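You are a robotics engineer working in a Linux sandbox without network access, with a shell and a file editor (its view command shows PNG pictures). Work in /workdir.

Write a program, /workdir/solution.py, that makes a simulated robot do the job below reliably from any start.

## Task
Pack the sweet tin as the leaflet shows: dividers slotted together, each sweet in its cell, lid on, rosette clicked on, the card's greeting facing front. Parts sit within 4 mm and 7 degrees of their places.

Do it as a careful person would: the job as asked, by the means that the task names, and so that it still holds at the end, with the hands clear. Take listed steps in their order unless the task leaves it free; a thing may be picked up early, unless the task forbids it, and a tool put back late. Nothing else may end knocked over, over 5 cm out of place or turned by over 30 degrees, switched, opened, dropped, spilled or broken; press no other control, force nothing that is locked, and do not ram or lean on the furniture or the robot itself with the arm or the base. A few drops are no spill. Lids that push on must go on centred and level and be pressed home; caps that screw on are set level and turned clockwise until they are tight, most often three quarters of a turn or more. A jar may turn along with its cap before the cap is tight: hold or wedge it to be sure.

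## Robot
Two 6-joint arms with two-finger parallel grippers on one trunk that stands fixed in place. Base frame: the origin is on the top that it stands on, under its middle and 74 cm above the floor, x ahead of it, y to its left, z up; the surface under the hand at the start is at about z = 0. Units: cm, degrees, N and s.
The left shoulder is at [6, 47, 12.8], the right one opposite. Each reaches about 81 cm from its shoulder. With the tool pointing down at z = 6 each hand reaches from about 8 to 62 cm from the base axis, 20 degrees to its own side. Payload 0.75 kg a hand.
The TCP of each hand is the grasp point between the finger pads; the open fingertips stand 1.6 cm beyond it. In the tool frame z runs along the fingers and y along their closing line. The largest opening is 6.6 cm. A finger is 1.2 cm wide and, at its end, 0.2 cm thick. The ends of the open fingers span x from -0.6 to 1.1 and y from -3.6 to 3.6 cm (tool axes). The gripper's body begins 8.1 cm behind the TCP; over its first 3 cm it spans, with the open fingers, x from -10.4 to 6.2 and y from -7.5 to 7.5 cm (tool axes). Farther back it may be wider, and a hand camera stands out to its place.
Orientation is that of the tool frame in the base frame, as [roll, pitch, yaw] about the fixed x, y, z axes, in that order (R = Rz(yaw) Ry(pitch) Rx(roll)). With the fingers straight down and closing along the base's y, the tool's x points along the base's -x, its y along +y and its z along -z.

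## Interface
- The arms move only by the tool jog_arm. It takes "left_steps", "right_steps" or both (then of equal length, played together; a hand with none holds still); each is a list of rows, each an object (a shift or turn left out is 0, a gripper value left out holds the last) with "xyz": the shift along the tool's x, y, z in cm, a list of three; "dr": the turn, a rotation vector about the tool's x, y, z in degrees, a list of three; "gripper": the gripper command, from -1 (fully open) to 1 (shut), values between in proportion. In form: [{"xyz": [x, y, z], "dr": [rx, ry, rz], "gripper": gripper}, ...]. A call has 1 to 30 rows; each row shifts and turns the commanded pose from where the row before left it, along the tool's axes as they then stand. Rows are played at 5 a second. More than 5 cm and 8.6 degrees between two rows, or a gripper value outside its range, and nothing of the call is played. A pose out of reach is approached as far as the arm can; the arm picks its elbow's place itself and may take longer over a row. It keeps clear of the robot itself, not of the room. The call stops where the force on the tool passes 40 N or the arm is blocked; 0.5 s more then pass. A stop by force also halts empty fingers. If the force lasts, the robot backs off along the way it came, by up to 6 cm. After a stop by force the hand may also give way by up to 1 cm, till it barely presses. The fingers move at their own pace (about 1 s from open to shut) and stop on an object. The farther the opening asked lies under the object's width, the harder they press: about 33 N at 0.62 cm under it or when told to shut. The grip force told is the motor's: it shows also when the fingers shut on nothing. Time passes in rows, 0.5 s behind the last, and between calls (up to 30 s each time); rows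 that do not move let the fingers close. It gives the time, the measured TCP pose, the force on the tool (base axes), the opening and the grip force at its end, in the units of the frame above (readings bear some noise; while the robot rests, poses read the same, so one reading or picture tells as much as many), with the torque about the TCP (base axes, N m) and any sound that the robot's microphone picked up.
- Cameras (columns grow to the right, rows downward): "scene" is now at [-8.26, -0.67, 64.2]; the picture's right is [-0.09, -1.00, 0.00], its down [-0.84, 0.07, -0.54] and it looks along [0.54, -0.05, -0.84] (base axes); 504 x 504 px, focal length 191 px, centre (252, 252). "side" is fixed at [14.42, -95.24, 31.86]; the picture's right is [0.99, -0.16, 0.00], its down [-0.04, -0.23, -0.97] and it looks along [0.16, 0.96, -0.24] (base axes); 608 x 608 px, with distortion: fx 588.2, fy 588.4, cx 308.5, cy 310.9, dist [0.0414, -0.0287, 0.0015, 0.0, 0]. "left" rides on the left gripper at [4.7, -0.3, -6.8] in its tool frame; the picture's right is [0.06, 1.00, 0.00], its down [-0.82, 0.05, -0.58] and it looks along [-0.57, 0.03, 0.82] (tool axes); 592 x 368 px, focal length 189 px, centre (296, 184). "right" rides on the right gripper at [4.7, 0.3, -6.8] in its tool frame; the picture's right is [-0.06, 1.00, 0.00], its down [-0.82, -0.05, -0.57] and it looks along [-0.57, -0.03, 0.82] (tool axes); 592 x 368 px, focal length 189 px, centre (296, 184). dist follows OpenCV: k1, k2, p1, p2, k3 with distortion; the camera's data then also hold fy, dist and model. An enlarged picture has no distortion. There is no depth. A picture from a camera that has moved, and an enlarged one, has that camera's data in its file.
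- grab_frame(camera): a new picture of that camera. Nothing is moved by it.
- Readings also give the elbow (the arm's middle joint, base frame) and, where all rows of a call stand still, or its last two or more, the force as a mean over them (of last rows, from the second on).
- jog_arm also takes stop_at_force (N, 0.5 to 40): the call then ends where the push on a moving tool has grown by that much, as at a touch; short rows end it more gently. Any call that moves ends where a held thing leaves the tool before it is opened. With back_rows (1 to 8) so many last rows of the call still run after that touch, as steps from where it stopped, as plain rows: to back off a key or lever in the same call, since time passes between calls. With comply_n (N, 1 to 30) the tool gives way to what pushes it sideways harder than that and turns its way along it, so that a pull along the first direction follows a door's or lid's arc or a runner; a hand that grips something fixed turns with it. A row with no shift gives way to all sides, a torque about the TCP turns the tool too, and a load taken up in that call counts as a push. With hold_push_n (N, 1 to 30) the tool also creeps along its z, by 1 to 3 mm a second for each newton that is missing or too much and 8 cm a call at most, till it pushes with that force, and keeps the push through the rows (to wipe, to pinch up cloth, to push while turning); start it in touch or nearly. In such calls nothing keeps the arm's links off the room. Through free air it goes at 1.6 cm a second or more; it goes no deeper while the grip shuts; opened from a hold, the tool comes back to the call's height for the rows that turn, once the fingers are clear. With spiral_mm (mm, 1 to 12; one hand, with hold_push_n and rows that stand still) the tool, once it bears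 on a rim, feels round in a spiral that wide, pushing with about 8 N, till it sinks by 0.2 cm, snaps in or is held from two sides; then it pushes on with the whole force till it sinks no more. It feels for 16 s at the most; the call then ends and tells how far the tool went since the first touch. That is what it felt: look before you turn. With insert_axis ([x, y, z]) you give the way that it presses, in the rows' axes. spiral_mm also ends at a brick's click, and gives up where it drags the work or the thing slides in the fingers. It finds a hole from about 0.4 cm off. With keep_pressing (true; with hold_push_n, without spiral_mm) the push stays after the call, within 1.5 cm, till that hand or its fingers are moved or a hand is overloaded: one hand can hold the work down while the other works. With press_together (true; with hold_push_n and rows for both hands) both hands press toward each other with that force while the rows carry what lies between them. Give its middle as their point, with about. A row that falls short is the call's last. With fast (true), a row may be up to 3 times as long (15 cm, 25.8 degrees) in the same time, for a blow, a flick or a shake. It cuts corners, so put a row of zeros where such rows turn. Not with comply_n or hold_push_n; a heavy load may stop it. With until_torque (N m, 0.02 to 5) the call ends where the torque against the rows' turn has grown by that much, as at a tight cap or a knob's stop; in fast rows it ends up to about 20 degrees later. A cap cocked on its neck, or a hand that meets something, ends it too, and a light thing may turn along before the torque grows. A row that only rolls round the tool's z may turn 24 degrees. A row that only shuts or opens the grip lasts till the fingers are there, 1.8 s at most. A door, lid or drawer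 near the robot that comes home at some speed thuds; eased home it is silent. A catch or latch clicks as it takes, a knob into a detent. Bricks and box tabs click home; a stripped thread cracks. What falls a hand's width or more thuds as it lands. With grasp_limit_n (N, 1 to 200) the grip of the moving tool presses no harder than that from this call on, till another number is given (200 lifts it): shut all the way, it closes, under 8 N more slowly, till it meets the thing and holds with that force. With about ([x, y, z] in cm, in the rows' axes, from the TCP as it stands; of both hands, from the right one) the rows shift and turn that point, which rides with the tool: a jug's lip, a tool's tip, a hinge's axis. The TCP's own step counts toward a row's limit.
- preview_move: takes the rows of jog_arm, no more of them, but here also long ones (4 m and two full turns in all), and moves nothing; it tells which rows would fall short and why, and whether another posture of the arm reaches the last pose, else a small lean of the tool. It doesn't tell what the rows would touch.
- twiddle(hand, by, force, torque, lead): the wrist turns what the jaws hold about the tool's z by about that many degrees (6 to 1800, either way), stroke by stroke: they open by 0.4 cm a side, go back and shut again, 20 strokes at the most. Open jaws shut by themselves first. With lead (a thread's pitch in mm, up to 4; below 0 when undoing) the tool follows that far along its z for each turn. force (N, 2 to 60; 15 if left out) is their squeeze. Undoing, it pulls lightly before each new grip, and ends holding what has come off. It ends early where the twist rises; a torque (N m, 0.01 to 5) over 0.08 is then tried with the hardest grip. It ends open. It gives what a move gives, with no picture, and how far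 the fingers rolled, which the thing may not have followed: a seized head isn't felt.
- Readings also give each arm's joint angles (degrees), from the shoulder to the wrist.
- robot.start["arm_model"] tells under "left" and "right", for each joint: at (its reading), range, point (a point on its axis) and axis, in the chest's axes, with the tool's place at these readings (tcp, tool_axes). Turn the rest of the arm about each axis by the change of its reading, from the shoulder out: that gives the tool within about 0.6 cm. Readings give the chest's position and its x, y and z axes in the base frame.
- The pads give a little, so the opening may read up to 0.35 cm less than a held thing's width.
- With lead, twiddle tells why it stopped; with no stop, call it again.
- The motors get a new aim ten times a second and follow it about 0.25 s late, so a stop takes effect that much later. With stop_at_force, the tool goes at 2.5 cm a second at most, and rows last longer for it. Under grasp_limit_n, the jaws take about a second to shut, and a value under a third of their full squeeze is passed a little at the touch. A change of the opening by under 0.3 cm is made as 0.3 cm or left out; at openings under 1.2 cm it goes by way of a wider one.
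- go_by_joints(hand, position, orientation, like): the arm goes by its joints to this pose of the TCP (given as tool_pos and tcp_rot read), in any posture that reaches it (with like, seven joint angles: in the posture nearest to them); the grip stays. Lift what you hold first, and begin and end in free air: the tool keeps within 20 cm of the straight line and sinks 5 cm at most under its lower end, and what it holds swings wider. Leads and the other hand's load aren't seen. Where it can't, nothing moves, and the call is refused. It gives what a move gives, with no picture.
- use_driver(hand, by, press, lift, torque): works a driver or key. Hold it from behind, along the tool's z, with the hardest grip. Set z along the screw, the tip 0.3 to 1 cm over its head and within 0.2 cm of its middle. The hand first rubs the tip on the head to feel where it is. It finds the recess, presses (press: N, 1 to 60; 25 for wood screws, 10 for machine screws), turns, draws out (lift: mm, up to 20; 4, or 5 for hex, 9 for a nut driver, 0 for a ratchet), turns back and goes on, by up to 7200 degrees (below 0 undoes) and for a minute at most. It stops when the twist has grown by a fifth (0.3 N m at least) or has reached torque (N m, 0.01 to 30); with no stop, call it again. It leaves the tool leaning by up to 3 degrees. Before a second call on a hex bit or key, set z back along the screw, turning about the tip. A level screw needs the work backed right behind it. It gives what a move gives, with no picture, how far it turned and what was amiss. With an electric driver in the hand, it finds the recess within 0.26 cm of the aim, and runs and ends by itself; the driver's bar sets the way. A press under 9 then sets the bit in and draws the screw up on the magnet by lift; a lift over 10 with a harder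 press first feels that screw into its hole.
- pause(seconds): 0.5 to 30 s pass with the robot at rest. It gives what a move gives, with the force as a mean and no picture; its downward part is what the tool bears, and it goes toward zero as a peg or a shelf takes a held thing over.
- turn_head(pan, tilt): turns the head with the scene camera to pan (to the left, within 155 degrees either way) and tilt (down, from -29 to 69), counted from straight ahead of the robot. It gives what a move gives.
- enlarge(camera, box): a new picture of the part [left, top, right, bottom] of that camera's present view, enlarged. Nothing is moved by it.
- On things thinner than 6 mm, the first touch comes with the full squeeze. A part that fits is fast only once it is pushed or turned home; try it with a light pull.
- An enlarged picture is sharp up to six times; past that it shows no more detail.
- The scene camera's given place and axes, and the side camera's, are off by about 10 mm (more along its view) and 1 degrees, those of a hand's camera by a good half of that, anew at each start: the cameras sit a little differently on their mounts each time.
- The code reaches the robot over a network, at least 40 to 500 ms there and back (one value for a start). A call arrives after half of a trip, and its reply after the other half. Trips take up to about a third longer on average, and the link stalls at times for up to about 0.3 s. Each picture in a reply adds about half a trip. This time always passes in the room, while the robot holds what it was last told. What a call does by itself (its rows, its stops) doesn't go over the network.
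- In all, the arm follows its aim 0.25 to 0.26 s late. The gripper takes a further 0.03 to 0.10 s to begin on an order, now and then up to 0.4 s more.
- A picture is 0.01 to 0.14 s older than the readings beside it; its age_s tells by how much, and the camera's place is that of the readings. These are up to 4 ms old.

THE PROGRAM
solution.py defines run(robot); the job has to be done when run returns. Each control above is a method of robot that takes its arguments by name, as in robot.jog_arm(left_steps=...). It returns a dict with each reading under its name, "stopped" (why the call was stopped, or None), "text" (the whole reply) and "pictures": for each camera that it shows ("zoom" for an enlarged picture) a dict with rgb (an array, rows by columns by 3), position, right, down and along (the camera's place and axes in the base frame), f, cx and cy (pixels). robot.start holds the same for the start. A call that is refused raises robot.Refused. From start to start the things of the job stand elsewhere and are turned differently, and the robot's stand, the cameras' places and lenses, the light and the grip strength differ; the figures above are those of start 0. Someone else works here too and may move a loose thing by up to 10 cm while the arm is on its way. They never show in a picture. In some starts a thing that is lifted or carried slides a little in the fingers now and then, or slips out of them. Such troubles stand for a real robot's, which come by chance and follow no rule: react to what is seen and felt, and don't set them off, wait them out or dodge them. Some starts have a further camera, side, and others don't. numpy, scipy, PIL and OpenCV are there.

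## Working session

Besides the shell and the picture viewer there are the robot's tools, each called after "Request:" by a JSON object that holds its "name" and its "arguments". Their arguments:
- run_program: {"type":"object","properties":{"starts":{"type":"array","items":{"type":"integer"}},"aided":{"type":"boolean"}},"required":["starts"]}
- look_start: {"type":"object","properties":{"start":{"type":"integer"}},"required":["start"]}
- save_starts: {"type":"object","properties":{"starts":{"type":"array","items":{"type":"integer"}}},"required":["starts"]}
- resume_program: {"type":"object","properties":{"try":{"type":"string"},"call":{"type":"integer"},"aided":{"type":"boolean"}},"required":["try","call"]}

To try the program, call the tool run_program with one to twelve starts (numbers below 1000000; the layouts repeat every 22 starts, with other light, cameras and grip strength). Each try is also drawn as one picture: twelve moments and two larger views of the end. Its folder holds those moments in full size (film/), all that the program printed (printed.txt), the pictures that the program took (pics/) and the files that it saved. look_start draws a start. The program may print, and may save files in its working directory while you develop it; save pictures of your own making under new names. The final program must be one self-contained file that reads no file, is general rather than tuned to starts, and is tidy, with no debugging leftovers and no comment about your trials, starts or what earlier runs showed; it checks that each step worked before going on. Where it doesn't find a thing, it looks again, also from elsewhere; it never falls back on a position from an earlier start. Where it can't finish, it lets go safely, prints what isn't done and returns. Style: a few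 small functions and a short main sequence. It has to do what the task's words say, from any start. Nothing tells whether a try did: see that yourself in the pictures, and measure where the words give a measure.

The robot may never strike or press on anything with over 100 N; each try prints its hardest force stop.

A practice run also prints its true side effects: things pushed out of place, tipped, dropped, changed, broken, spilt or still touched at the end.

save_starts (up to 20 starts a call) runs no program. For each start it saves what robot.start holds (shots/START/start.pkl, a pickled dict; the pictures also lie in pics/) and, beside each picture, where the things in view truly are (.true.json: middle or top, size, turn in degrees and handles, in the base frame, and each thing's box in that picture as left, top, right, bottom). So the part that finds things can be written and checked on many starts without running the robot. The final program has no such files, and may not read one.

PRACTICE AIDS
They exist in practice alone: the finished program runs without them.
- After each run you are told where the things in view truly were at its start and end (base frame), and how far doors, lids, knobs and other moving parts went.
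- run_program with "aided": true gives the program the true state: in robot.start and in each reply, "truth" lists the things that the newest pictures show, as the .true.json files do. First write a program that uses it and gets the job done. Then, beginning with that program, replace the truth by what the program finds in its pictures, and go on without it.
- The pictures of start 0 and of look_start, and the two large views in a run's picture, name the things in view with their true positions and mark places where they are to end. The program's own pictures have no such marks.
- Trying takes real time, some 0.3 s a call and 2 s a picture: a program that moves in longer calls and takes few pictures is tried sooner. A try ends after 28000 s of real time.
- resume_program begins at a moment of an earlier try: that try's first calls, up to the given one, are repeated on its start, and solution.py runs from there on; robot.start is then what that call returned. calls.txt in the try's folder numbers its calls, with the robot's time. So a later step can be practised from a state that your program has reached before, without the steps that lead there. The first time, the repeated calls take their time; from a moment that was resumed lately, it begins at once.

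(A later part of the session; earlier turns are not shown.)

View /workdir/runs/048_start118/film.png

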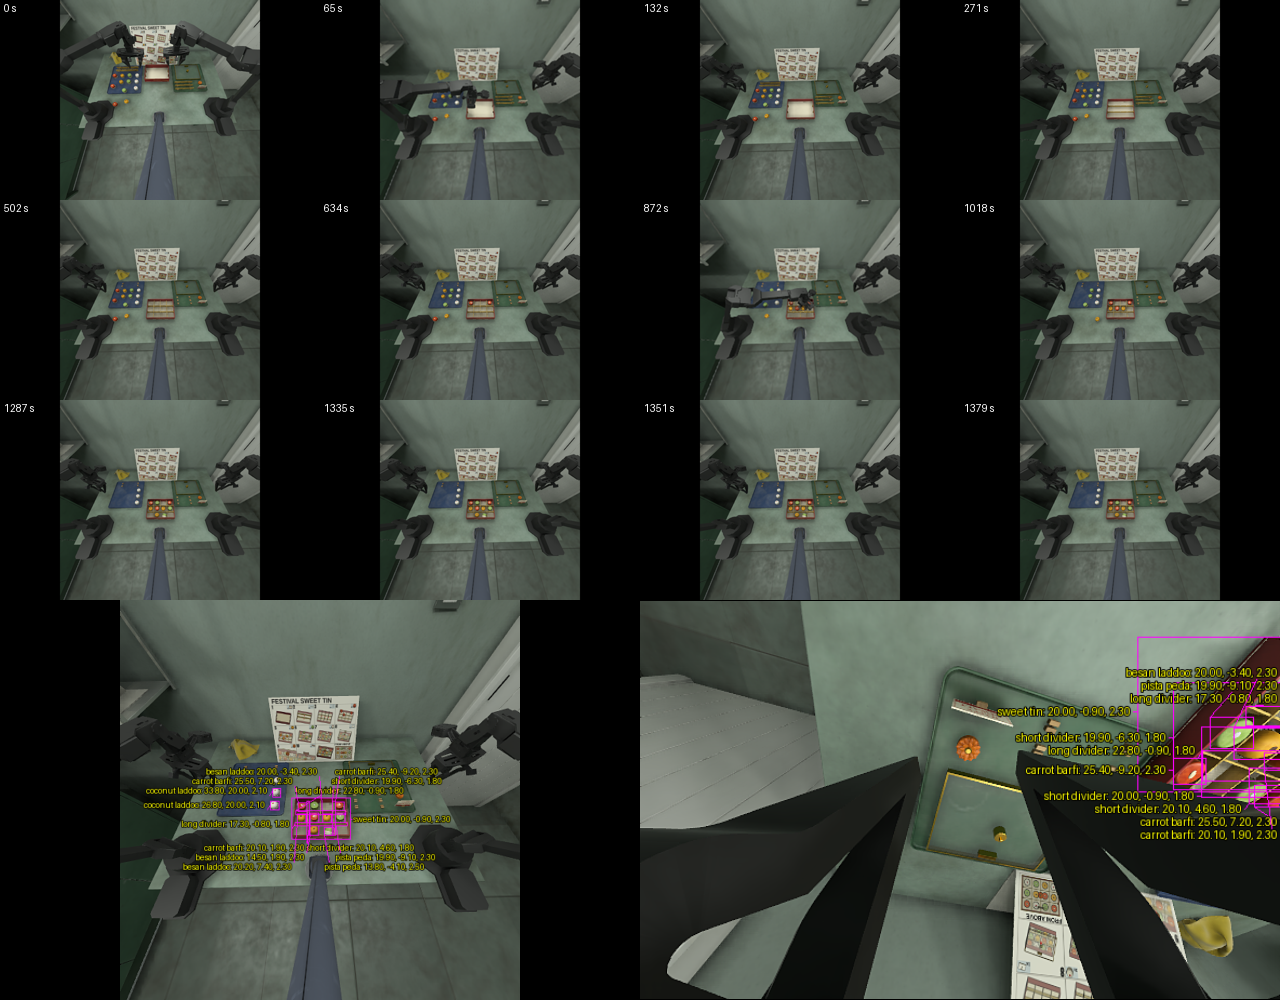

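```bash
cd /workdir && ls && wc -l src/*.py && cat src/g_job.py
```

```text
__pycache__
build.py
cal.pkl
calls.py
case100.pkl
case100.py
dev
divstat.py
e1.py
ev.sh
final.py
lie2.py
lietest.py
mont.py
mos.pkl
pics
plot.py
runs
scan.py
shim.py
shots
solution.py
src
src_036
src_038
start0
sub.py
t1.py
t10.py
t11.py
t12.py
t13.py
t14.py
t15.py
t16.py
t17.py
t18.py
t19.py
t2.py
t20.py
t21.py
t22.py
t23.py
t3.py
t4.py
t5.py
t6.py
t7.py
t8.py
t9.py
v
   62 src/a_geometry.py
  227 src/b_arm.py
  289 src/c_vision.py
  319 src/d_things.py
   82 src/e_cameras.py
  355 src/f_bench.py
  116 src/fb_strays.py
  217 src/g_job.py
 1667 total


# ---------------------------------------------------------------- getting ready

FAR_STATIONS = [(-12, 8, 14, -50, 0), (-8, 8, 13, -90, 0), (-10, 14, 12, -60, 0)]
STATIONS = [(0, 6, 12, -90, 0), (2, 12, 15, -100, -10), (-4, 5, 11, 0, 0), (0, -2, 12, 60, 20), (6, 6, 11, -160, 10),
            (0, 18, 13, -80, 0)]


def calibrate(bench, arm, stations):
    """Learns the arm's camera mount and joint offsets by looking at the tin from stations; gives the views."""
    (x, y), s, mounts, sightings, views = bench.tin[:2, 3], arm.sign, [], [], []
    bench.park(but=arm)
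    arm.grip(FULL_OPENING)
    for dx, dy, z, yaw, tilt in stations:
        T = hand(x + dx, y + dy * s, z, yaw * s, tilt)
        if arm.reaches(T):
            arm.travel(T, 9)
            view = arm.camera.look()
            views.append(view)
            mounts += [mount for mount in [fit_mount(arm, view)] if mount is not None]
            fit = Fit([view], TIN, bench.tin, FREE, 1.5 if sightings else 3.)
            if mounts and fit.quality > 0.6:
                arm.camera.balance(view, fit.pose)
                sightings.append((arm.q, inv(view.place) @ fit.pose, fit.doubt))
                view.place = bench.tin @ inv(fit.pose) @ view.place
                misses = fit_joint_offsets(arm, np.median(mounts, 0), bench.tin, sightings)
    if len(sightings) < 0.6 * len(views) or not views or np.std(misses) > 2.5:
        raise Trouble('the %s hand does not see the tin where it should be' % arm.side)
    print('calibrated', arm.side, len(sightings), np.std(misses).round(2), arm.offsets.round(2), twist(arm.base).round(2), len(mounts), np.median(mounts, 0), np.ptp(mounts, axis=0)[:3])  #D
    return views


def find_berth(bench):
    """A free place for the tin, square to the robot, where both hands reach all over it."""
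    taken, quarters = bench.clutter(), round(heading(bench.tin) / 90)
    places = [pose(20 if quarters % 2 else 22, y, rz=90 * quarters) for y in np.arange(-8, 10, 0.2)]
    return max(places, key=lambda T: TIN.beyond(apply(inv(T), taken)).min(initial=1.) - 0.05 * abs(T[1, 3] - 2 * (quarters % 2 == 0)))


def wall_grasp(bench, goal):
    """A free hand and its grasp on a wall of the tin, by which it can slide the tin to goal."""
    walls = [pose(rz=90 * k) @ pose(x=(TIN.extent[k % 2] - TIN.wall) / 2) for k in range(4)]
    grasps = [wall @ hand(0, 0, TIN.height + 0.4, yaw) for wall in walls for yaw in (-90, 90)]
    options = [(arm.effort(bench.tin @ G) + arm.effort(goal @ G) + 0.1 * (bench.tin @ G)[0, 3], arm, G)
               for arm in bench.arms if arm.load is None for G in grasps]
    for cost, arm, grasp in sorted(options, key=lambda option: option[0]):
        arm.grip(TIN.opening)
        if cost < 100 and arm.reaches(raised(bench.tin @ grasp, 4), bench.tin @ grasp, goal @ grasp):
            return arm, grasp
    return None, None


def draw_tin_near(bench):
    """Where the tin stands off its berth, a free hand takes it by a wall and slides it there."""
    goal = find_berth(bench)
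    print('tin', twist(bench.tin), 'berth', twist(goal))  #D
    if bench.closed or apart(TIN, bench.tin, goal) < 3:
        return
    arm, grasp = wall_grasp(bench, goal)
    if arm is None:
        return
    if not bench.ready:
        calibrate(bench, arm, FAR_STATIONS)
    take(bench, arm, TIN, bench.tin, grasp)
    arm.load, start = None, on_table(arm.tool @ inv(grasp))
    for share in (0.3, 0.65, 1):
        arm.move(start @ pose(*share * twist(inv(start) @ goal)) @ grasp, 1.5, 0.3 if share == 1 else None)
    let_go(arm, TIN)
    bench.locate_tin()


def get_ready(bench):
    """Brings the tin within reach, tunes both arms by it and finds its front."""
    bench.locate_tin()
    bench.survey()
    draw_tin_near(bench)
    before = bench.tin
    views = [view for arm in bench.arms for view in calibrate(bench, arm, STATIONS)] + [bench.locate_tin()]
    if apart(TIN, before, bench.tin) > 0.5:
        raise Trouble('the tin has moved')
    bench.tin, bench.ready = right_way_round(views, TIN, bench.tin), True
    print('ready', twist(bench.tin))  #D


# ---------------------------------------------------------------- the job

CHART = ['RGWR', 'YRYG', 'WYGW']
FILLING = ([(LONG, pose(0, y, TIN.floor)) for y in (2.75, -2.75)]
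           + [(SHORT, pose(x, 0, TIN.floor, rz=90)) for x in (-5.5, 5.5, 0)]
           + [(sweet, pose(5.5 * c - 8.25, 5.5 - 5.5 * r, TIN.floor))
              for letter, sweet in SWEETS.items() for r in range(3) for c in range(4) if CHART[r][c] == letter])
STEPS = FILLING + [(LID, pose(z=LID.seat)), (ROSETTE, pose(z=LID.seat + LID.knob)),
                   (CARD, pose(0, LID.slot, LID.seat + LID.plate))]


def remaining(bench, steps=STEPS):
    return [(thing, place) for thing, place in steps if all(norm((place - P)[:3, 3]) > 0.1 for _, P in bench.packed)]


def seated(thing, goal, found):
    miss = twist(inv(goal) @ found)
    return norm(miss[:2]) < thing.leeway and miss[2] < 0.35 and norm(miss[3:]) < 4


def sources(bench, thing):
    """Where to fetch such a thing from; one that has strayed into the tin comes first."""
    needed = sum(other is thing for other, _ in remaining(bench))
    for look in (bench.survey, bench.tour):
        if len(bench.find(thing)) < needed:
            look()
            bench.find(thing)
            bench.seek(thing)
        for _ in range(4):
            if len(bench.find(thing)) >= needed or not isinstance(thing, Sweet) or not recover(bench, thing):
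                break
    for views, lift in product((bench.views, bench.tiles), thing.perches):
        if not bench.find(thing):
            bench.views = views
            bench.seek(thing, lift, 5 * thing.oblong)
    found = bench.find(thing)
    if len(found) < needed and bench.errand and bench.errand.arrived:
        raise Trouble('a %s has gone astray' % thing.name)
    return [T for T in found if bench.holds(T)] or found


def install(bench, thing, place):
    """Brings one thing to its place, going on from wherever an earlier go was broken off."""
    for _ in range(4):
        errand = bench.errand
        if errand is None or errand.arm.load is None:
            found = inspect(bench, errand) if errand and errand.arrived else None
            if found is not None and seated(thing, errand.goal, found) and thing.sound in errand.arm.heard:
                bench.packed.append((thing, errand.goal))
                bench.errand, bench.tried = None, []
                return
            errand = bench.errand = plan(bench, thing, sources(bench, thing) if found is None else [bench.tin @ found], place)
            errand.arrived = found is not None
            bench.loose[thing] = [T for T in bench.find(thing) if norm((T - errand.source)[:2, 3]) > 1]
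            bench.views = []
            take(bench, errand.arm, thing, errand.source, errand.grasp)
        put(bench, errand)
    raise Trouble('the %s does not sit right' % thing.name)


def recheck(bench):
    """Looks over the filled tin, and takes the sweets off the record that no longer sit in their places."""
    view = bench.locate_tin()
    for sweet, goal in those(Sweet, bench.packed):
        found = Fit([view], sweet, bench.tin @ goal, sweet.rest, 0.8).pose
        print('recheck', sweet.name, sweet.stands([view], found), twist(inv(bench.tin @ goal) @ found)[:3])  #D
        if not (sweet.stands([view], found) and seated(sweet, bench.tin @ goal, found)):
            found = inspect(bench, plan(bench, sweet, [bench.tin @ goal], goal))
            if found is None or not seated(sweet, goal, found):
                bench.packed = [(thing, place) for thing, place in bench.packed if place is not goal]


def put_back(bench):
    """Sets down what a hand still holds where it was taken from."""
    errand = bench.errand
    if errand and errand.arm.load is not None:
        arm, T = errand.arm, errand.source @ inv(errand.arm.load)
        arm.travel(raised(T, 6), 9)
        with suppress(Trouble):
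            arm.move(T, 0.6)
        let_go(arm, errand.thing)


def draw_back(bench):
    """Takes both hands up and out of the way; a hand that holds something keeps it."""
    for arm in bench.arms:
        if arm.tool[2, 3] < 12:
            if arm.load is None:
                arm.grip(min(arm.opening + 0.8, FULL_OPENING))
            arm.rise(12 - arm.tool[2, 3])
    bench.park()


def persist(bench, step, *details):
    """Does a step; after any trouble, draws back, takes stock and tries again."""
    for go in range(8):
        try:
            if go:
                draw_back(bench)
            if go and bench.ready:
                with suppress(Trouble):
                    bench.locate_tin()
                bench.survey()
                draw_tin_near(bench)
            return step(bench, *details)
        except (Trouble, bench.robot.Refused) as error:
            print('TROUBLE', error)  #D
            trouble = error
    raise Trouble(trouble)


def pack(bench, steps):
    for thing, place in remaining(bench, steps):
        persist(bench, install, thing, place)


def run(robot):
    bench = Bench(robot)
    try:
        persist(bench, get_ready)
        pack(bench, FILLING)
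        persist(bench, recheck)
        pack(bench, STEPS)
    except Trouble as trouble:
        print('Not done, as %s: %s' % (trouble, ', '.join(thing.name for thing, _ in remaining(bench))))
    for step in (put_back, draw_back, draw_back):
        with suppress(Trouble, robot.Refused):
            step(bench)


def said(arm):  #D
    return [l for l in arm.reply['text'].split('\n') if not l.startswith(('left_', 'right_', 'time', 'chest', 'head'))]  #D
```

```bash
cd /workdir && cat src/b_arm.py && cat calls.py && cat ev.sh
```

```text
# ---------------------------------------------------------------- arms

JOINTS = [0, 1, 3, 4, 5, 6]
MOUNTS = {'left': pose(4.71, -0.28, -6.85, -28.088, -26.431, 83.65),
          'right': pose(4.71, 0.28, -6.85, -26.87, -28.525, 90.236)}
FULL_OPENING = 6.6


def row(step):
    return {'xyz': step[:3].tolist(), 'dr': step[3:].tolist()}


class Arm:
    """One arm: kinematics with learnt joint offsets, and moves that make up for joint friction."""

    def __init__(self, robot, side):
        self.robot, self.side, self.reply = robot, side, robot.start
        model, chest = robot.start['arm_model'][side], np.array(robot.start['chest position'])
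        self.zero = np.array(model['at'])[JOINTS]
        self.limits = np.array(model['range'])[JOINTS]
        self.pivots = np.array(model['point'])[JOINTS] + chest
        self.axes = np.array(model['axis'])[JOINTS]
        self.axes /= norm(self.axes, axis=1)[:, None]
        self.tool_at_zero = frame(model['tcp'] + chest, np.transpose(model['tool_axes']))
        self.shoulder, self.sign = self.pivots[1], np.sign(self.pivots[1, 1])
        self.base, self.offsets, self.mount = np.eye(4), np.zeros(6), MOUNTS[side]
        self.lag_trim, self.camera = np.zeros((3, 6)), Camera(robot, self)
        self.q, self.command, self.load, self.heard = self.zero, None, None, ''
        self.take(robot.start)
        self.last_held = 0., self.tool[:3, 3]

    def forward(self, q):
        """Tool pose and Jacobian for joint angles q."""
        T, axes, pivots = np.eye(4), [], []
        for axis, pivot, turn in zip(self.axes, self.pivots, q - self.zero):
            axes.append(T[:3, :3] @ axis)
            pivots.append(apply(T, pivot))
            link = pose(0, 0, 0, *axis * turn)
            link[:3, 3] = pivot - link[:3, :3] @ pivot
            T = T @ link
        T = T @ self.tool_at_zero
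        return T, np.vstack([np.radians(np.cross(axes, T[:3, 3] - pivots)).T, np.transpose(axes)])

    def inverse(self, T, q):
        """Joint angles near q for the tool pose T; None where there are none."""
        for _ in range(25):
            now, J = self.forward(q)
            error = np.r_[T[:3, 3] - now[:3, 3], twist(T @ inv(now))[3:]]
            if abs(error).max() < 2e-3:
                return q
            step = np.linalg.solve(J.T @ J + 1e-5 * np.eye(6), J.T @ error)
            q = q + step * min(1, 20 / abs(step).max())
        return None

    def true_pose(self, q):
        return self.base @ self.forward(q + self.offsets)[0]

    @property
    def tool(self):
        return self.true_pose(self.q)

    def joints_for(self, T):
        """Joint readings that put the tool at T, with the elbow up; None if out of reach."""
        T = inv(self.base) @ T
        wrist = apply(T, [0, 0, -20]) - self.shoulder
        if norm(wrist) > 59.8:
            return None
        bearing = np.degrees(np.arctan2(wrist[1], wrist[0]))
        roll = wrap(heading(T @ pose(rz=90)) - 90 - bearing)
        sense = np.sign(self.axes[0, 2])
        q = self.inverse(T, np.array([sense * bearing, 15, 70, 0, 95, -sense * roll]))
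        if q is None:
            return None
        q = q - self.offsets
        q[5] = wrap(q[5])
        return q if (q > self.limits[:, 0] + 3).all() and (q < self.limits[:, 1] - 3).all() else None

    def effort(self, T):
        """How awkward the pose T is for this arm: about 0 at ease, 100 and more out of reach."""
        stretch = norm(apply(inv(self.base) @ T, [0, 0, -20]) - self.shoulder)
        out = T[:2, 3] - self.shoulder[:2]
        turn = abs(wrap(heading(T @ pose(rz=90)) - 90 - np.degrees(np.arctan2(out[1], out[0]))))
        return (100 * (stretch > 59.5 or turn > 165) + 0.5 * max(0, stretch - 56) + turn / 360
                + turn / 30 * (norm(out) < 19))

    def reaches(self, *poses):
        """Whether the hand, open as it is, can pass through these poses without meeting the robot itself."""
        goals = [self.joints_for(T) for T in poses]
        if any(q is None for q in goals):
            return False
        self.anchor()
        path = self.route(goals[0], 12) + goals[1:]
        commands = [self.command] + [self.forward(q + self.lag(q, np.zeros(6, int)))[0] for q in path]
        rows = [row(twist(inv(A) @ B)) for A, B in zip(commands, commands[1:])]
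        return 'fall short' not in self.robot.preview_move(**{self.side + '_steps': rows})['text']

    def lag(self, q, ways):
        """How far the command has to lead each joint that moves in its way (-1, 0 or 1)."""
        reach = norm(self.forward(q)[0][:2, 3] - self.shoulder[:2])
        sag = np.array([0, -0.35 - 0.021 * reach, -0.4, 0, 0, 0])
        friction = np.array([0.13, 0.5 + 0.011 * reach, 0.45, 0.2, 0.22, 0.2])
        trim = np.where(ways == 0, self.lag_trim[[1, -1]].mean(0), self.lag_trim[ways, range(6)])
        return sag + ways * friction + trim

    def take(self, reply):
        """Keeps the readings of a reply."""
        self.reply, self.heard = reply, self.heard + str(reply.get('heard') or '')
        read = frame(reply[self.side + '_tool_pos'],
                     Rotation.from_euler('xyz', reply[self.side + '_tcp_rot'], degrees=True).as_matrix())
        coarse = np.array(reply[self.side + '_joint angles'])[JOINTS]
        fine = self.inverse(read, coarse)
        self.q = coarse if fine is None else fine
        self.opening = reply[self.side + '_grip_width']

    def jog(self, rows, **options):
        self.take(self.robot.jog_arm(**{self.side + '_steps': rows}, **options))
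        stopped = self.reply['stopped']
        if self.load is not None:
            self.last_held = self.reply['time'], self.tool[:3, 3]
        if stopped or 'out of reach' in self.reply['text']:
            self.command = None
            if stopped and 'left the tool' in stopped:
                self.load = None
            raise Trouble('the %s arm fell short: %s' % (self.side, stopped or 'out of reach'))

    def anchor(self):
        """Where the commanded pose is not known, commands the one at which the hand rests."""
        if self.command is not None:
            return
        T = self.forward(self.q + self.lag(self.q, np.zeros(6, int)))[0]
        angles = Rotation.from_matrix(T[:3, :3]).as_euler('xyz', degrees=True)
        self.take(self.robot.go_by_joints(hand=self.side, position=T[:3, 3].tolist(), orientation=angles.tolist(),
                                          like=list(self.reply[self.side + '_joint angles'])))
        self.command = T

    def play(self, path):
        """Runs through these joint angles and leaves no joint pulling; gives each joint's last way."""
        self.anchor()
        ways, mark, commands = np.zeros(6, int), self.q, []
        for q in path:
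            moved = abs(q - mark) > 0.025
            ways, mark = np.where(moved, np.sign(q - mark), ways).astype(int), np.where(moved, q, mark)
            commands.append(self.forward(q + self.lag(q, ways))[0])
        commands += commands[-1:] * 3 + [self.forward(path[-1] + self.lag(path[-1], 0 * ways))[0]]
        rows = []
        for T in commands:
            step = twist(inv(self.command) @ T)
            parts = int(max(norm(step[:3]) / 4.9, norm(step[3:]) / 8.4)) + 1
            for k in range(parts, 0, -1):
                part = twist(inv(self.command) @ T) / k
                rows.append(row(part))
                self.command = self.command @ pose(*part)
        for first in range(0, len(rows), 30):
            self.jog(rows[first:first + 30])
        return ways

    def route(self, goal, pace):
        """Joint angles along a sweep round the shoulder to goal, at most pace cm a row."""
        ends = [self.true_pose(q)[:3, 3] - self.shoulder for q in (self.q, goal)]
        polar = np.array([[norm(p[:2]), np.arctan2(p[1], p[0]), p[2]] for p in ends])
        rows = int(1.3 * max(norm(ends[1] - ends[0]) / pace, abs(goal - self.q)[3:].max() / 2 / pace)) + 1
        path = []
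        for t in np.arange(1, rows) / rows:
            t -= 0.3 * np.sin(2 * np.pi * t) / (2 * np.pi)
            q = self.q + t * (goal - self.q)
            radius, bearing, height = polar[0] + t * (polar[1] - polar[0])
            T = self.true_pose(q)
            T[:3, 3] = self.shoulder + [radius * np.cos(bearing), radius * np.sin(bearing), height]
            exact = self.inverse(inv(self.base) @ T, q + self.offsets)
            path.append(q if exact is None else exact - self.offsets)
        return path + [goal]

    def move(self, T, pace=4., within=None, tries=5):
        """Goes to T; with within (cm), corrects until it is that near or bears on something."""
        goal = self.joints_for(T)
        if goal is None:
            raise Trouble('the %s hand cannot reach %s' % (self.side, T[:3, 3].round(1)))
        ways = self.play(self.route(goal, pace))
        for _ in range(tries if within else 0):
            if self.reply[self.side + '_ft_force'][2] > 5 and (self.tool - T)[2, 3] > 0.1:
                break
            self.lag_trim[ways, range(6)] += np.clip(0.5 * (goal - self.q), -0.2, 0.2)
            miss = twist(inv(T) @ self.tool)
            if max(norm(miss[:3]), norm(miss[3:]) / 5) < within:
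                break
            ways = self.play([goal])
        if norm((self.tool - T)[:3, 3]) > 1.5:
            self.command = None
            raise Trouble('something is in the way of the %s hand' % self.side)

    def rise(self, height, pace=1.):
        """Goes up, also where the commanded pose is not known; at full stretch it draws in as well."""
        T = raised(self.tool, height)
        for _ in range(15):
            if self.joints_for(raised(T, 0.5)) is None:
                T[:2, 3] += 0.01 * (self.shoulder - T[:3, 3])[:2]
        if self.command is None:
            rows = int(height / pace) + 1
            self.jog([row(np.r_[(inv(self.tool) @ raised(T, 0.5))[:3, 3] / rows, 0, 0, 0])] * rows)
        else:
            self.move(T, pace)

    def press(self, force):
        """Pushes straight down with that force."""
        self.command = None
        self.take(self.robot.jog_arm(**{self.side + '_steps': [{}] * 15}, hold_push_n=force))
        self.anchor()

    def travel(self, T, height):
        """Goes to T with the TCP at least that high on the way, and gently if it holds something."""
        if self.tool[2, 3] < height - 0.5 and norm((self.tool - T)[:2, 3]) > 2:
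            self.rise(height - self.tool[2, 3], 2.)
        self.move(T, 4. if self.load is None else 2.)

    def park(self):
        x, y, z = (26, 40, 22) if self.load is None else (28, 36, 12)
        T = hand(x, y * self.sign, z, -20 * self.sign)
        if norm((self.tool - T)[:3, 3]) > 4:
            self.travel(T, 8)

    def grip(self, opening, force=200):
        """Sets the opening (0 shuts on whatever is between the fingers) and gives what it reads."""
        if opening == 0 or abs(opening - self.opening) > 0.15:
            self.jog([{'gripper': float(1 - 2 * opening / FULL_OPENING)}, {}], grasp_limit_n=force)
        return self.opening
import sys; sys.path.insert(0,'/workdir/dev')
from dbg import *
log=load(sys.argv[1])
for i in range(int(sys.argv[2]),int(sys.argv[3])):
    k,a,r,_=log[i]
    if k in('jog_arm','go_by_joints') and isinstance(r,dict):
        s='left' if ('left_steps' in a or a.get('hand')=='left') else 'right'
        print(i,k[:2],s[0],len(a.get(s+'_steps',[])),r[s+'_tool_pos'],r[s+'_tcp_rot'],r[s+'_ft_force'],r[s+'_grip_width'],r[s+'_joint angles'],(r['stopped'] or '')[:30],[l[:150] for l in r['text'].split('\n') if 'reach' in l])
for d in runs/$1_start*; do echo == $d; grep -h 'INJECT\|^stray\|^stand up\|^took stray\|TROUBLE\|^STATE\|lie 3\|^Not done\|Error' $d/printed.txt | grep -v 'injected drop' | sed 's/ call.*//; s/STATE //; s/TROUBLE/!/; s/the left arm fell short: //; s/; the commanded.*//; s/(left hand): //; s/carrot barfi/R/; s/besan laddoo/Y/; s/pista peda/G/; s/coconut laddoo/W/; s/ lie 3.*//; s/INJECT drop/DROP/; s/^took stray \([0-9.]*\).*/took \1/; s/^\(stray.*\) \[.*\] \(.*\)$/\1 \2/; s/  */ /g' | cut -c1-100 | uniq | tr '\n' '|' | cut -c1-${2:-1500}; echo; done
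```

```bash
cd /workdir && cat src/f_bench.py src/fb_strays.py
```

```text
# ---------------------------------------------------------------- the bench

TABLE = (29, 2), (27, 52)
HEAD_POSES = [(0, 58), (18, 66), (-18, 50)]
TOUR = [(14, 26, 0), (33, 26, 0), (30, 8, -150), (18, 12, -80)]


def apart(thing, A, B):
    """How far any corner of the thing moves between two poses."""
    corners = box(*np.outer(thing.extent, [-0.5, 0.5]) * thing.oblong, [0, thing.height])
    return norm(apply(A, corners) - apply(B, corners), axis=1).max()


def those(kind, things):
    return [(thing, T) for thing, T in things if isinstance(thing, kind)]


class Bench:
    """The robot, its last survey of the table, and the tin with what has gone into it."""

    def __init__(self, robot):
        self.robot, self.scene = robot, Camera(robot)
        self.arms = Arm(robot, 'left'), Arm(robot, 'right')
        self.tiles, self.views, self.loose, self.tried = [], [], {}, []
        self.tin, self.ready, self.packed, self.errand = None, False, [], None

    @property
    def closed(self):
        return any(thing is LID for thing, _ in self.packed)

    def contents(self, tin=None):
        return [(thing, (self.tin if tin is None else tin) @ place) for thing, place in self.packed]

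    def looks(self, tin, others=()):
        """What the tin is known by just now, and the bodies that hide parts of that."""
        if self.closed:
            return CLOSED_TIN, bodies([*others, *those(Rosette, self.contents(tin))])
        shell = GlazedTin if those(Lid, others) else Tin
        return shell(Grid(those(Divider, self.packed))), bodies([*others, *those(Sweet, self.contents(tin))])

    def park(self, but=None):
        for arm in self.arms:
            if arm is not but:
                arm.park()

    def survey(self):
        """Pictures the table from the head in enlarged tiles, with the arms out of the way."""
        self.park()
        self.scene.look()
        self.tiles = [self.scene.zoom(box([x, x + 29], [y, y + 38], [0, 4])) for x in (2, 29) for y in (-53, -17, 19)]
        self.views, self.loose = self.tiles, {}

    def tour(self):
        """Pictures the table from elsewhere: from each hand in turn, held high over it."""
        self.views = []
        for arm in self.arms:
            self.park(but=arm)
            arm.grip(FULL_OPENING)
            for T in filter(arm.reaches, [hand(x, y * arm.sign, 17, yaw * arm.sign, 15) for x, y, yaw in TOUR]):
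                arm.travel(T, 14)
                self.views.append(arm.camera.look())

    def nearest(self, point):
        """Those of the last pictures of the table that were taken nearest to a point."""
        least = min((norm(view.place[:3, 3] - point) for view in self.views if view.takes_in(point)), default=np.inf)
        return [view for view in self.views if norm(view.place[:3, 3] - point) < 1.3 * least]

    def find(self, thing):
        """Where such things stand free, going by the last pictures of the table."""
        if thing not in self.loose:
            if not self.views:
                self.survey()
            self.loose[thing] = []
            self.seek(thing)
        return self.loose[thing]

    def seek(self, thing, lift=0., slant=0.):
        """Notes such things that stand on the table or, with lift (cm), that have come to lie on the tin."""
        spread = (1, 1, 0.2 + slant / 6, slant, slant, 8 * thing.oblong)
        avoid = [] if lift else [(self.tin, np.add(LID.extent, 1))]
        enough = 0.8 if self.views is self.tiles and not lift else 0.7
        for guess in search(self.views, thing, *TABLE, avoid, most=10, lift=lift):
            views = self.nearest(guess[:3, 3])
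            fit = Fit(views, thing, guess, spread, 1.2)
            if thing.label is not None:
                fit = Fit(views, thing, right_way_round(views, thing, fit.pose), spread, 0.4)
            barred = self.encloses(fit.pose) if lift else self.holds(fit.pose) or self.doubts(thing, fit.pose)
            if (fit.quality > enough and thing.stands(views, fit.pose) and not barred
                    and all(norm((fit.pose - T)[:2, 3]) > 2 for T in self.loose[thing])):
                self.loose[thing].append(fit.pose)

    def doubts(self, thing, T):
        """Whether a sweet that, from the head, seems to stand at T has twice been reached for in vain."""
        vain = sum(norm((tool - T)[:2, 3]) < 2 for tool in self.tried)
        return isinstance(thing, Sweet) and self.views is self.tiles and vain > 1

    def clutter(self):
        """The points of the table between the trays that something other than the tin covers."""
        points, _ = colour_map([], None, (25, 0), (18, 24), 0, 0.2)
        rgb = np.max([view.colours(view.pixels(points)) for view in self.tiles], 0)
        tint = cv2.blur(rgb / (rgb[..., 1:2] + 1), (3, 3))
        own = np.min([TIN.beyond(apply(inv(self.tin), points - [behind, 0, 0])) for behind in (0, 2.5)], 0) < 0.2
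        taken = (abs(tint - np.median(tint[~own], 0)).max(-1) > 0.08) & ~own
        return points[cv2.morphologyEx(taken.astype(np.uint8), cv2.MORPH_OPEN, np.ones((5, 5))) > 0]

    def wariness(self, T):
        """A cost for taking hold at the tool pose T where much the same has been tried in this step."""
        return 0.3 * sum(norm(twist(inv(tool) @ T) / [2, 2, 1, 8, 8, 25]) < 1 for tool in self.tried)

    def holds(self, T):
        """Whether the pose T lies in or over the tin."""
        return TIN.beyond((inv(self.tin) @ T)[:3, 3]) < 0

    def encloses(self, T):
        """Whether the pose T lies under the lid of the closed tin."""
        return self.closed and self.holds(T) and T[2, 3] < LID.seat + 0.4

    def opening(self, thing, T):
        """How wide the fingers open round the thing at T: inside the tin, no wider than need be."""
        return thing.width + thing.release if self.holds(T) else thing.opening

    def locate_tin(self):
        """Finds the tin with the head's camera and levels that camera by it; gives the picture."""
        self.park()
        for pan, tilt in HEAD_POSES:
            self.robot.turn_head(pan=pan, tilt=tilt)
            view = self.tin_in(self.scene.look())
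            if view:
                return view
        self.robot.turn_head(pan=HEAD_POSES[0][0], tilt=HEAD_POSES[0][1])
        raise Trouble('the tin is not to be seen')

    def tin_in(self, wide):
        for guess in search([wide], CLOSED_TIN if self.closed else TIN, *TABLE, cell=0.3, most=3):
            if self.tin is not None and abs(wrap(heading(guess) - heading(self.tin))) > 90:
                guess = guess @ pose(rz=180)
            if not self.packed:
                self.scene.balance(wide, guess)
            view, (shell, covers) = self.scene.zoom_on(TIN, guess, 3), self.looks(guess)
            fit = best_fit([view], shell, guess, FREE, 1.5, covers, enough=0.7, also=2 * box([-1, 0, 1], [-1, 0, 1], [0]))
            if fit.quality > 0.7:
                self.tin = on_table(fit.pose)
                self.scene.levelling = self.tin @ inv(fit.pose) @ self.scene.levelling
                view.place = self.tin @ inv(fit.pose) @ view.place
                return view
        return None

    def sight_tin(self, views, others=()):
        """The tin's pose as a hand's camera has it, with those other things before it."""
        shell, covers = self.looks(self.tin, others)
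        fit = Fit(views, shell, self.tin, (0.3, 0.3, 0.1, 0.3, 0.3, 0.7), 1., covers)
        if min(fit.shares) < 0.33:
            raise Trouble('the tin is not where it was')
        self.tin = on_table(fit.pose)
        return fit.pose


# ---------------------------------------------------------------- taking and putting

class Errand:
    """A thing's way from its source to its goal (in the tin's frame), the arm and its grasp on the thing."""

    def __init__(self, thing, source, goal, arm, grasp):
        self.thing, self.source, self.goal, self.arm, self.grasp = thing, source, goal, arm, grasp
        self.arrived = False


def crowding(tool, fingers, things):
    """A cost that grows as the fingers, with the tool at that pose, come near those things."""
    gap = min(thing.distance(apply(inv(T) @ tool, fingers)).min() for thing, T in things)
    return 15 * max(0, 0.35 - gap) ** 2


def plan(bench, thing, sources, place):
    """The easiest errand from one of the sources to the place in the tin."""
    inside = [(TIN, bench.tin), *bench.contents()]
    around = inside + [(sweet, T) for sweet in SWEETS.values() if isinstance(thing, Sweet) for T in bench.find(sweet)]

    def rank(arm, grasp, poses, things):
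        ranked = []
        for T in poses:
            cost = arm.effort(raised(T @ grasp, thing.heights[0])) + bench.wariness(T @ grasp)
            if cost < 100:
                near = [(other, P) for other, P in things if other is TIN or 1 < norm((P - T)[:2, 3]) < 14]
                ranked.append((cost + crowding(T @ grasp, sweeps[bench.opening(thing, T)], near), T))
        return sorted(ranked, key=lambda entry: entry[0])[:3]

    sweeps = {opening: Fingers(opening).sweep(thing.width) for opening in (thing.opening, thing.width + thing.release)}
    options = []
    for arm in bench.arms:
        for grasp in thing.grasps:
            picks = rank(arm, grasp, [T @ pose(rz=turn) for T in sources for turn in thing.turns], around)
            puts = rank(arm, grasp, [bench.tin @ place @ pose(rz=turn) for turn in thing.turns], inside)
            slant_and_height = norm(grasp[:2, 2]) + 2 * apply(grasp, PADS)[2]
            options += [(a + b + slant_and_height, arm, T, grasp, P) for a, T in picks for b, P in puts]
    for cost, arm, T, grasp, P in sorted(options, key=lambda option: option[0])[:24]:
        bench.park(but=arm)
        arm.grip(bench.opening(thing, T))
        if all(arm.reaches(raised(Q @ grasp, thing.heights[0]), Q @ grasp) for Q in (T, P)):
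            print('plan', thing.name, arm.side, round(cost, 2), twist(T), twist(P), twist(pose(ry=180) @ grasp)[3:])  #D
            bench.tried.append(T @ grasp)
            return Errand(thing, T, inv(bench.tin) @ P, arm, grasp)
    raise Trouble('no hand can bring the %s to its place' % thing.name if sources else 'no %s is to be seen' % thing.name)


def centred(thing, held):
    """The pose in the hand that a thing takes on as the pads close on it."""
    if thing.width == thing.extent[1] and thing.oblong:
        twisted = np.degrees(np.cross(held[:3, 1] * np.sign(held[1, 1]), [0, 1, 0]))
        held = pose(*PADS, *twisted) @ inv(pose(*PADS)) @ held
    return pose(y=-held[1, 3]) @ held


def take(bench, arm, thing, T, grasp):
    """Steers the hand down to the thing by sight and grips it."""
    bench.park(but=arm)
    arm.grip(bench.opening(thing, T))
    in_tin = inv(bench.tin) @ T

    def sight(T, slack=1.5, sag=0.3):
        if thing.lookout is not None and bench.holds(T):
            return bench.sight_tin([arm.camera.look()], [(thing, T)]) @ in_tin
        fit = best_fit(arm.camera.study(thing, T), thing, T, (1, 1, sag, 0, 0, 4 * thing.oblong), slack)
        if fit.quality < 0.6 or fit.seen < 20 or bench.encloses(fit.pose):
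            raise Trouble('the %s is not where it was' % thing.name)
        return fit.pose

    clear = max(thing.height, bench.holds(T) * TIN.height - T[2, 3]) - apply(grasp, [0, 0, 1.6])[2] + 0.7
    arm.travel(raised(T @ grasp, clear + 2.5), 9)
    for height in (clear, 0):
        for _ in range(4):
            before, T = T, sight(T)
            if height or apart(thing, before, T) < 0.4:
                break
            arm.move(raised(T @ grasp, clear), 2., 0.15)
        arm.move(raised(T @ grasp, height), 2. if height else 0.7, 0.15)
    T = sight(T, 0.6, 0.03 if thing is CARD else 0.3)
    if norm((T @ grasp - arm.tool)[:3, 3]) > 0.8:
        raise Trouble('the %s is not between the fingers' % thing.name)
    width = arm.grip(0, thing.squeeze)
    print('took', thing.name, width, twist(inv(T @ grasp) @ arm.tool).round(2))  #D
    if not thing.width - 0.4 < width < thing.width + 0.3:
        raise Trouble('the fingers did not close on the %s' % thing.name)
    arm.load = centred(thing, inv(arm.tool) @ T)


def let_go(arm, thing):
    """Opens the fingers clear of the thing and draws them up."""
    arm.load = None
    arm.grip(min(max(arm.opening, thing.width - 0.2) + thing.release, FULL_OPENING))
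    arm.rise(4.)


def carry(bench, errand):
    """Draws the thing up from where it stood and brings it over its goal."""
    arm, thing = errand.arm, errand.thing
    top = max(T[2, 3] + other.height for other, T in [(CARD, pose(z=TRAY)), *bench.contents()])
    overs = [raised(bench.tin @ errand.goal, thing.heights[0] + up) @ inv(arm.load) for up in (0.4, 1, 1.6)]
    arm.rise(2., 0.7)
    arm.travel(max(overs, key=lambda T: T[2, 3] - arm.effort(T)), top + 2 + (arm.tool - arm.tool @ arm.load)[2, 3])


def sight_load(arm, thing, views, covers):
    """How the thing sits in the hand; as before, if that is not to be made out."""
    fit = best_fit(views, thing, arm.tool @ arm.load, thing.play, 0.8, covers, apply(inv(arm.load), PADS), 0.6)
    return inv(arm.tool) @ fit.pose if fit.quality > 0.4 and fit.seen > 40 else arm.load


def line_up(bench, errand, nudge):
    """Lowers the held thing in stages, lining it up by sight at each; gives its goal in the room.

    A divider is measured only above the rim, as the walls shade its ends farther down."""
    arm, thing, stage = errand.arm, errand.thing, 0
    for _ in range(12):
        views = arm.camera.study(thing, arm.tool @ arm.load)
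        tin = bench.sight_tin(views[:1], [(thing, arm.tool @ arm.load)])
        if stage == 0 or not isinstance(thing, Divider):
            arm.load = sight_load(arm, thing, views, bodies(bench.contents(tin)) * thing.blends_in)
        goal = tin @ errand.goal @ pose(*nudge)
        print('stage', stage, 'miss', twist(inv(raised(goal, thing.heights[stage])) @ arm.tool @ arm.load), 'held', twist(pose(ry=180) @ arm.load))  #D
        stage += apart(thing, arm.tool @ arm.load, raised(goal, thing.heights[stage])) < 2 * thing.tolerance
        if stage == len(thing.heights):
            return goal
        arm.move(raised(goal, thing.heights[stage]) @ inv(arm.load), 0.6, 0.7 * thing.tolerance)
    raise Trouble('the %s does not line up' % thing.name)


def goes_in(errand, goal):
    """Lowers the lined-up thing the rest of the way and presses a tight fit home; False if it catches on something."""
    arm, thing = errand.arm, errand.thing
    top, bottom = thing.heights[-1], thing.drop
    for height in np.linspace(top, bottom, int((top - bottom) / 1.7) + 2)[1:]:
        T = raised(goal, height) @ inv(arm.load)
        arm.move(T, 0.6)
        print('down', twist(inv(goal) @ arm.tool @ arm.load), arm.reply[arm.side + '_ft_force'])  #D
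        if not thing.pushes and (arm.tool - T)[2, 3] > (0.5 if height > bottom else thing.last_bit):
            return False
        if not thing.pushes and norm((arm.tool - T)[:3, 3]) > thing.tolerance:
            arm.move(T, 0.6, 0.7 * thing.tolerance, 3)
    for force in thing.pushes:
        arm.press(force)
        print('pressed', force, twist(inv(goal) @ arm.tool @ arm.load), arm.heard)  #D
        if (arm.tool @ arm.load - goal)[2, 3] > 0.4:
            return False
        if thing.sound in arm.heard:
            break
    return True


def press_on_top(arm, thing, T):
    """Presses the thing at T home with the ends of the shut fingers."""
    top = T @ pinch(0, thing.height + 0.5, heading(inv(T) @ arm.tool @ pose(rz=90)) - 90)
    arm.grip(0)
    arm.move(raised(top, 1.5), 1., 0.1)
    arm.press(30)
    arm.rise(4.)


def put(bench, errand):
    """Sets the held thing in its place and lets go; what has not clicked yet is pressed from above."""
    arm, thing = errand.arm, errand.thing
    carry(bench, errand)
    errand.arrived, arm.heard = True, ''
    for nudge in thing.nudges:
        if goes_in(errand, line_up(bench, errand, nudge)):
            break
        arm.rise(2.5, 0.7)
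    else:
        raise Trouble('the %s does not go in' % thing.name)
    let_go(arm, thing)
    for _ in range(2):
        if thing.sound not in arm.heard:
            press_on_top(arm, thing, bench.tin @ errand.goal)


def inspect(bench, errand):
    """The pose in the tin's frame at which the thing has come to rest; None if it is not by its goal."""
    arm, thing, goal = errand.arm, errand.thing, bench.tin @ errand.goal
    if thing.lookout is None:
        lookout = raised(goal @ errand.grasp, 5.)
    else:
        lookout = min((goal @ pose(rz=turn) @ thing.lookout for turn in (0, 180)), key=arm.effort)
        arm.grip(FULL_OPENING)
    if norm(twist(inv(lookout) @ arm.tool)) > 4:
        arm.move(lookout)
    views = arm.camera.study(thing, goal)
    tin = bench.tin if thing is LID else bench.sight_tin(views[:1], [(thing, goal)])
    covers = bodies(bench.contents(tin)) * thing.blends_in
    fit = best_fit(views, thing, tin @ errand.goal, thing.rest, 1., covers, also=thing.hitches)
    print('inspect', thing.name, round(fit.quality, 2), fit.shares, twist(inv(tin @ errand.goal) @ fit.pose))  #D
    found = right_way_round(views, thing, fit.pose) if thing is CARD else fit.pose
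    plain = max(fit.shares) > 0.4 if thing.oblong else fit.quality > 0.5
    return inv(tin) @ found if plain and (found - goal)[2, 3] > -0.8 and thing.stands(views, found) else None


# ---------------------------------------------------------------- sweets that have tumbled

def tipped(T):
    return np.degrees(np.arccos(np.clip(T[2, 2], -1, 1)))


def slanted_grasps(arm, middle, rolls=(0,)):
    """Tool poses within the arm's reach, from all round and at any slant, that have that point between the pads."""
    poses = [pose(*middle) @ pinch(0, 0, yaw, tilt, roll)
             for yaw in range(0, 360, 15) for tilt in (-35, -20, 0, 15, 28) for roll in rolls]
    return [T for T in poses if arm.effort(T) + arm.effort(raised(T, 6)) < 100]


def look_round(bench, arm, spot):
    """Close pictures of a spot from three sides."""
    bench.park(but=arm)
    arm.grip(FULL_OPENING)
    bearing, views = np.degrees(np.arctan2(*(spot - arm.shoulder)[1::-1])), []
    for turn in (-100, 0, 100):
        stations = [pose(*spot[:2], rz=bearing + turn) @ hand(-back, 0, 11, 0, tilt) for back, tilt in ((5, 0), (3, -15))]
        for T in filter(arm.reaches, stations):
            arm.travel(T, 11)
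            arm.camera.look()
            views.append(arm.camera.zoom(spot + box([-4, 4], [-4, 4], [0])))
            break
    return views


def find_stray(bench, sweet, things):
    """The nearer arm and the lie of such a sweet that is not among the known things; None if none shows."""

    def lie_at(views, near):
        return lie(views, sweet, near, TIN.floor * bench.holds(pose(*near)), things)

    last = max(bench.arms, key=lambda arm: arm.last_held[0]).last_held[1]
    patches = search(bench.views, sweet, *TABLE, [(T, (4, 4)) for other, T in things if other is sweet], most=12, least=0.05)
    spots = [apply(T, [0, 0, 2.3]) for T in patches if T[0, 3] < max(45, last[0] + 6)][:7]
    spots += list(apply(bench.tin, box([-8.25, -2.75, 2.75, 8.25], [-5.5, 0, 5.5], [2.5]))) * (bench.views is not bench.tiles)
    lies = [lie_at(bench.nearest(spot), spot) for spot in spots]
    print('patches', *['%s %d %.1f;' % (L[:3, 3].round(1), tipped(L), score) for L, score in lies if score > 1.5])  #D
    for _ in range(3):
        L, score = max(lies, key=lambda entry: entry[1] - 0.05 * norm(entry[0][:2, 3] - last[:2]), default=(None, 0))
        if L is None:
            break
        lies = [entry for entry in lies if norm((entry[0] - L)[:2, 3]) > 2 and entry[1] > 1.5]
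        arm = min(bench.arms, key=lambda arm: norm(L[:3, 3] - arm.shoulder))
        views = look_round(bench, arm, L[:3, 3]) if score > 1.5 else []
        if views:
            L, score = lie_at(views, L[:3, 3])
            print('stray', sweet.name, len(views), L[:3, 3], tipped(L).round(), L[:3, 2], score.round(1))  #D
            if score > 1.8:
                return arm, L
    return None, None


def tumbled_grasp(bench, arm, sweet, L, spot, things):
    """For a sweet that lies at L: the tool's pose and opening to take it, and the pose to set it on the spot with."""
    downs, skin, options = slanted_grasps(arm, spot), apply(L, sweet.skin()[0]), []
    near = [(thing, T) for thing, T in things if thing.oblong or norm((T - L)[:2, 3]) < 9]
    in_cell = bench.holds(L) and L[2, 3] < 3.5
    for T in slanted_grasps(arm, L[:3, 3], (0, -12, 12) if in_cell else (0,)):
        across = apply(inv(T), skin)[:, 1]
        T, opening = T @ pose(y=(across.min() + across.max()) / 2), np.ptp(across) + (0.45 if in_cell else 1)
        fingers, upright = Fingers(opening).sweep(np.ptp(across) - 0.2), T[:3, :3].T @ L[:3, 2]
        down = min(downs, key=lambda D: np.degrees(np.arccos(np.clip(D[2, :3] @ upright, -1, 1))) / 40 + 0.01 * norm(D[:3, 1] - T[:3, 1]))
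        cost = tipped(down @ inv(T) @ L) / 40 + abs(upright[1]) + arm.effort(T) + arm.effort(down) + bench.wariness(T)
        options += [(cost + 0.6 * up + 2 * crowding(raised(T, up), fingers, near), raised(T, up), opening, down)
                    for up in (0, 0.4, 0.8, 1.2)]
    for cost, T, opening, down in sorted(options, key=lambda option: option[0])[:16]:
        arm.grip(opening)
        if arm.reaches(raised(T, 6), T, raised(T, 6), raised(down, 6), down):
            print('stand up', round(cost, 2), twist(pose(ry=180) @ T)[3:], apply(T, PADS) - L[:3, 3], round(opening, 1), tipped(down @ inv(T) @ L).round(), spot)  #D
            return T, opening, down
    raise Trouble('no hand can get at the tumbled %s' % sweet.name)


def stand_up(bench, arm, sweet, L, things):
    """Takes a sweet that lies at L and sets it on a free spot, as nearly upright as the wrist can turn it."""
    taken = np.vstack([bench.clutter(), apply(bench.tin, box(np.arange(-11.3, 12), np.arange(-8.5, 9), [0]))])
    spots = box(np.arange(12, 37, 1.5), np.arange(-18, 19, 1.5), [sweet.middle])
    stretch, room = norm(spots - arm.shoulder, axis=1), norm(spots[:, None, :2] - taken[:, :2], axis=-1).min(1)
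    spot = spots[np.argmax(np.minimum(room, 7) - 0.1 * stretch - 10 * (stretch > 53))]
    T, opening, down = tumbled_grasp(bench, arm, sweet, L, spot, things)
    bench.tried.append(T)
    arm.move(raised(T, 10.5 - T[2, 3]))
    arm.move(raised(T, 3.5), 2., 0.12)
    arm.move(T, 0.7, 0.15)
    try:
        if not 2.7 < arm.grip(0, sweet.squeeze) < opening - 0.3:
            raise Trouble('the fingers did not close on the tumbled %s' % sweet.name)
        arm.load = centred(sweet, inv(arm.tool) @ L)
        print('took stray', arm.opening, twist(inv(T) @ arm.tool))  #D
        down = raised(down, 0.15 - apply(down @ arm.load, sweet.skin()[0])[:, 2].min())
        arm.rise(10 - arm.tool[2, 3], 1.)
        arm.move(raised(down, 10 - down[2, 3]), 2.)
        arm.move(down, 1., 0.2)
        arm.load = None
        arm.grip(arm.opening + 0.6)
    finally:
        let_go(arm, sweet)


def recover(bench, sweet):
    """Looks for such a sweet that has gone astray, and stands it up if need be; False if none shows."""
    things = [(TIN, bench.tin), *bench.contents(), *((other, T) for other in SWEETS.values() for T in bench.find(other))]
    arm, L = find_stray(bench, sweet, things)
    if L is None:
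        return False
    if tipped(L) < 18 and L[2, 3] < 3.2:
        bench.loose[sweet].append(pose(*L[:2, 3], TIN.floor if bench.holds(L) else TRAY))
    else:
        stand_up(bench, arm, sweet, L, things)
        bench.survey()
    return True
```

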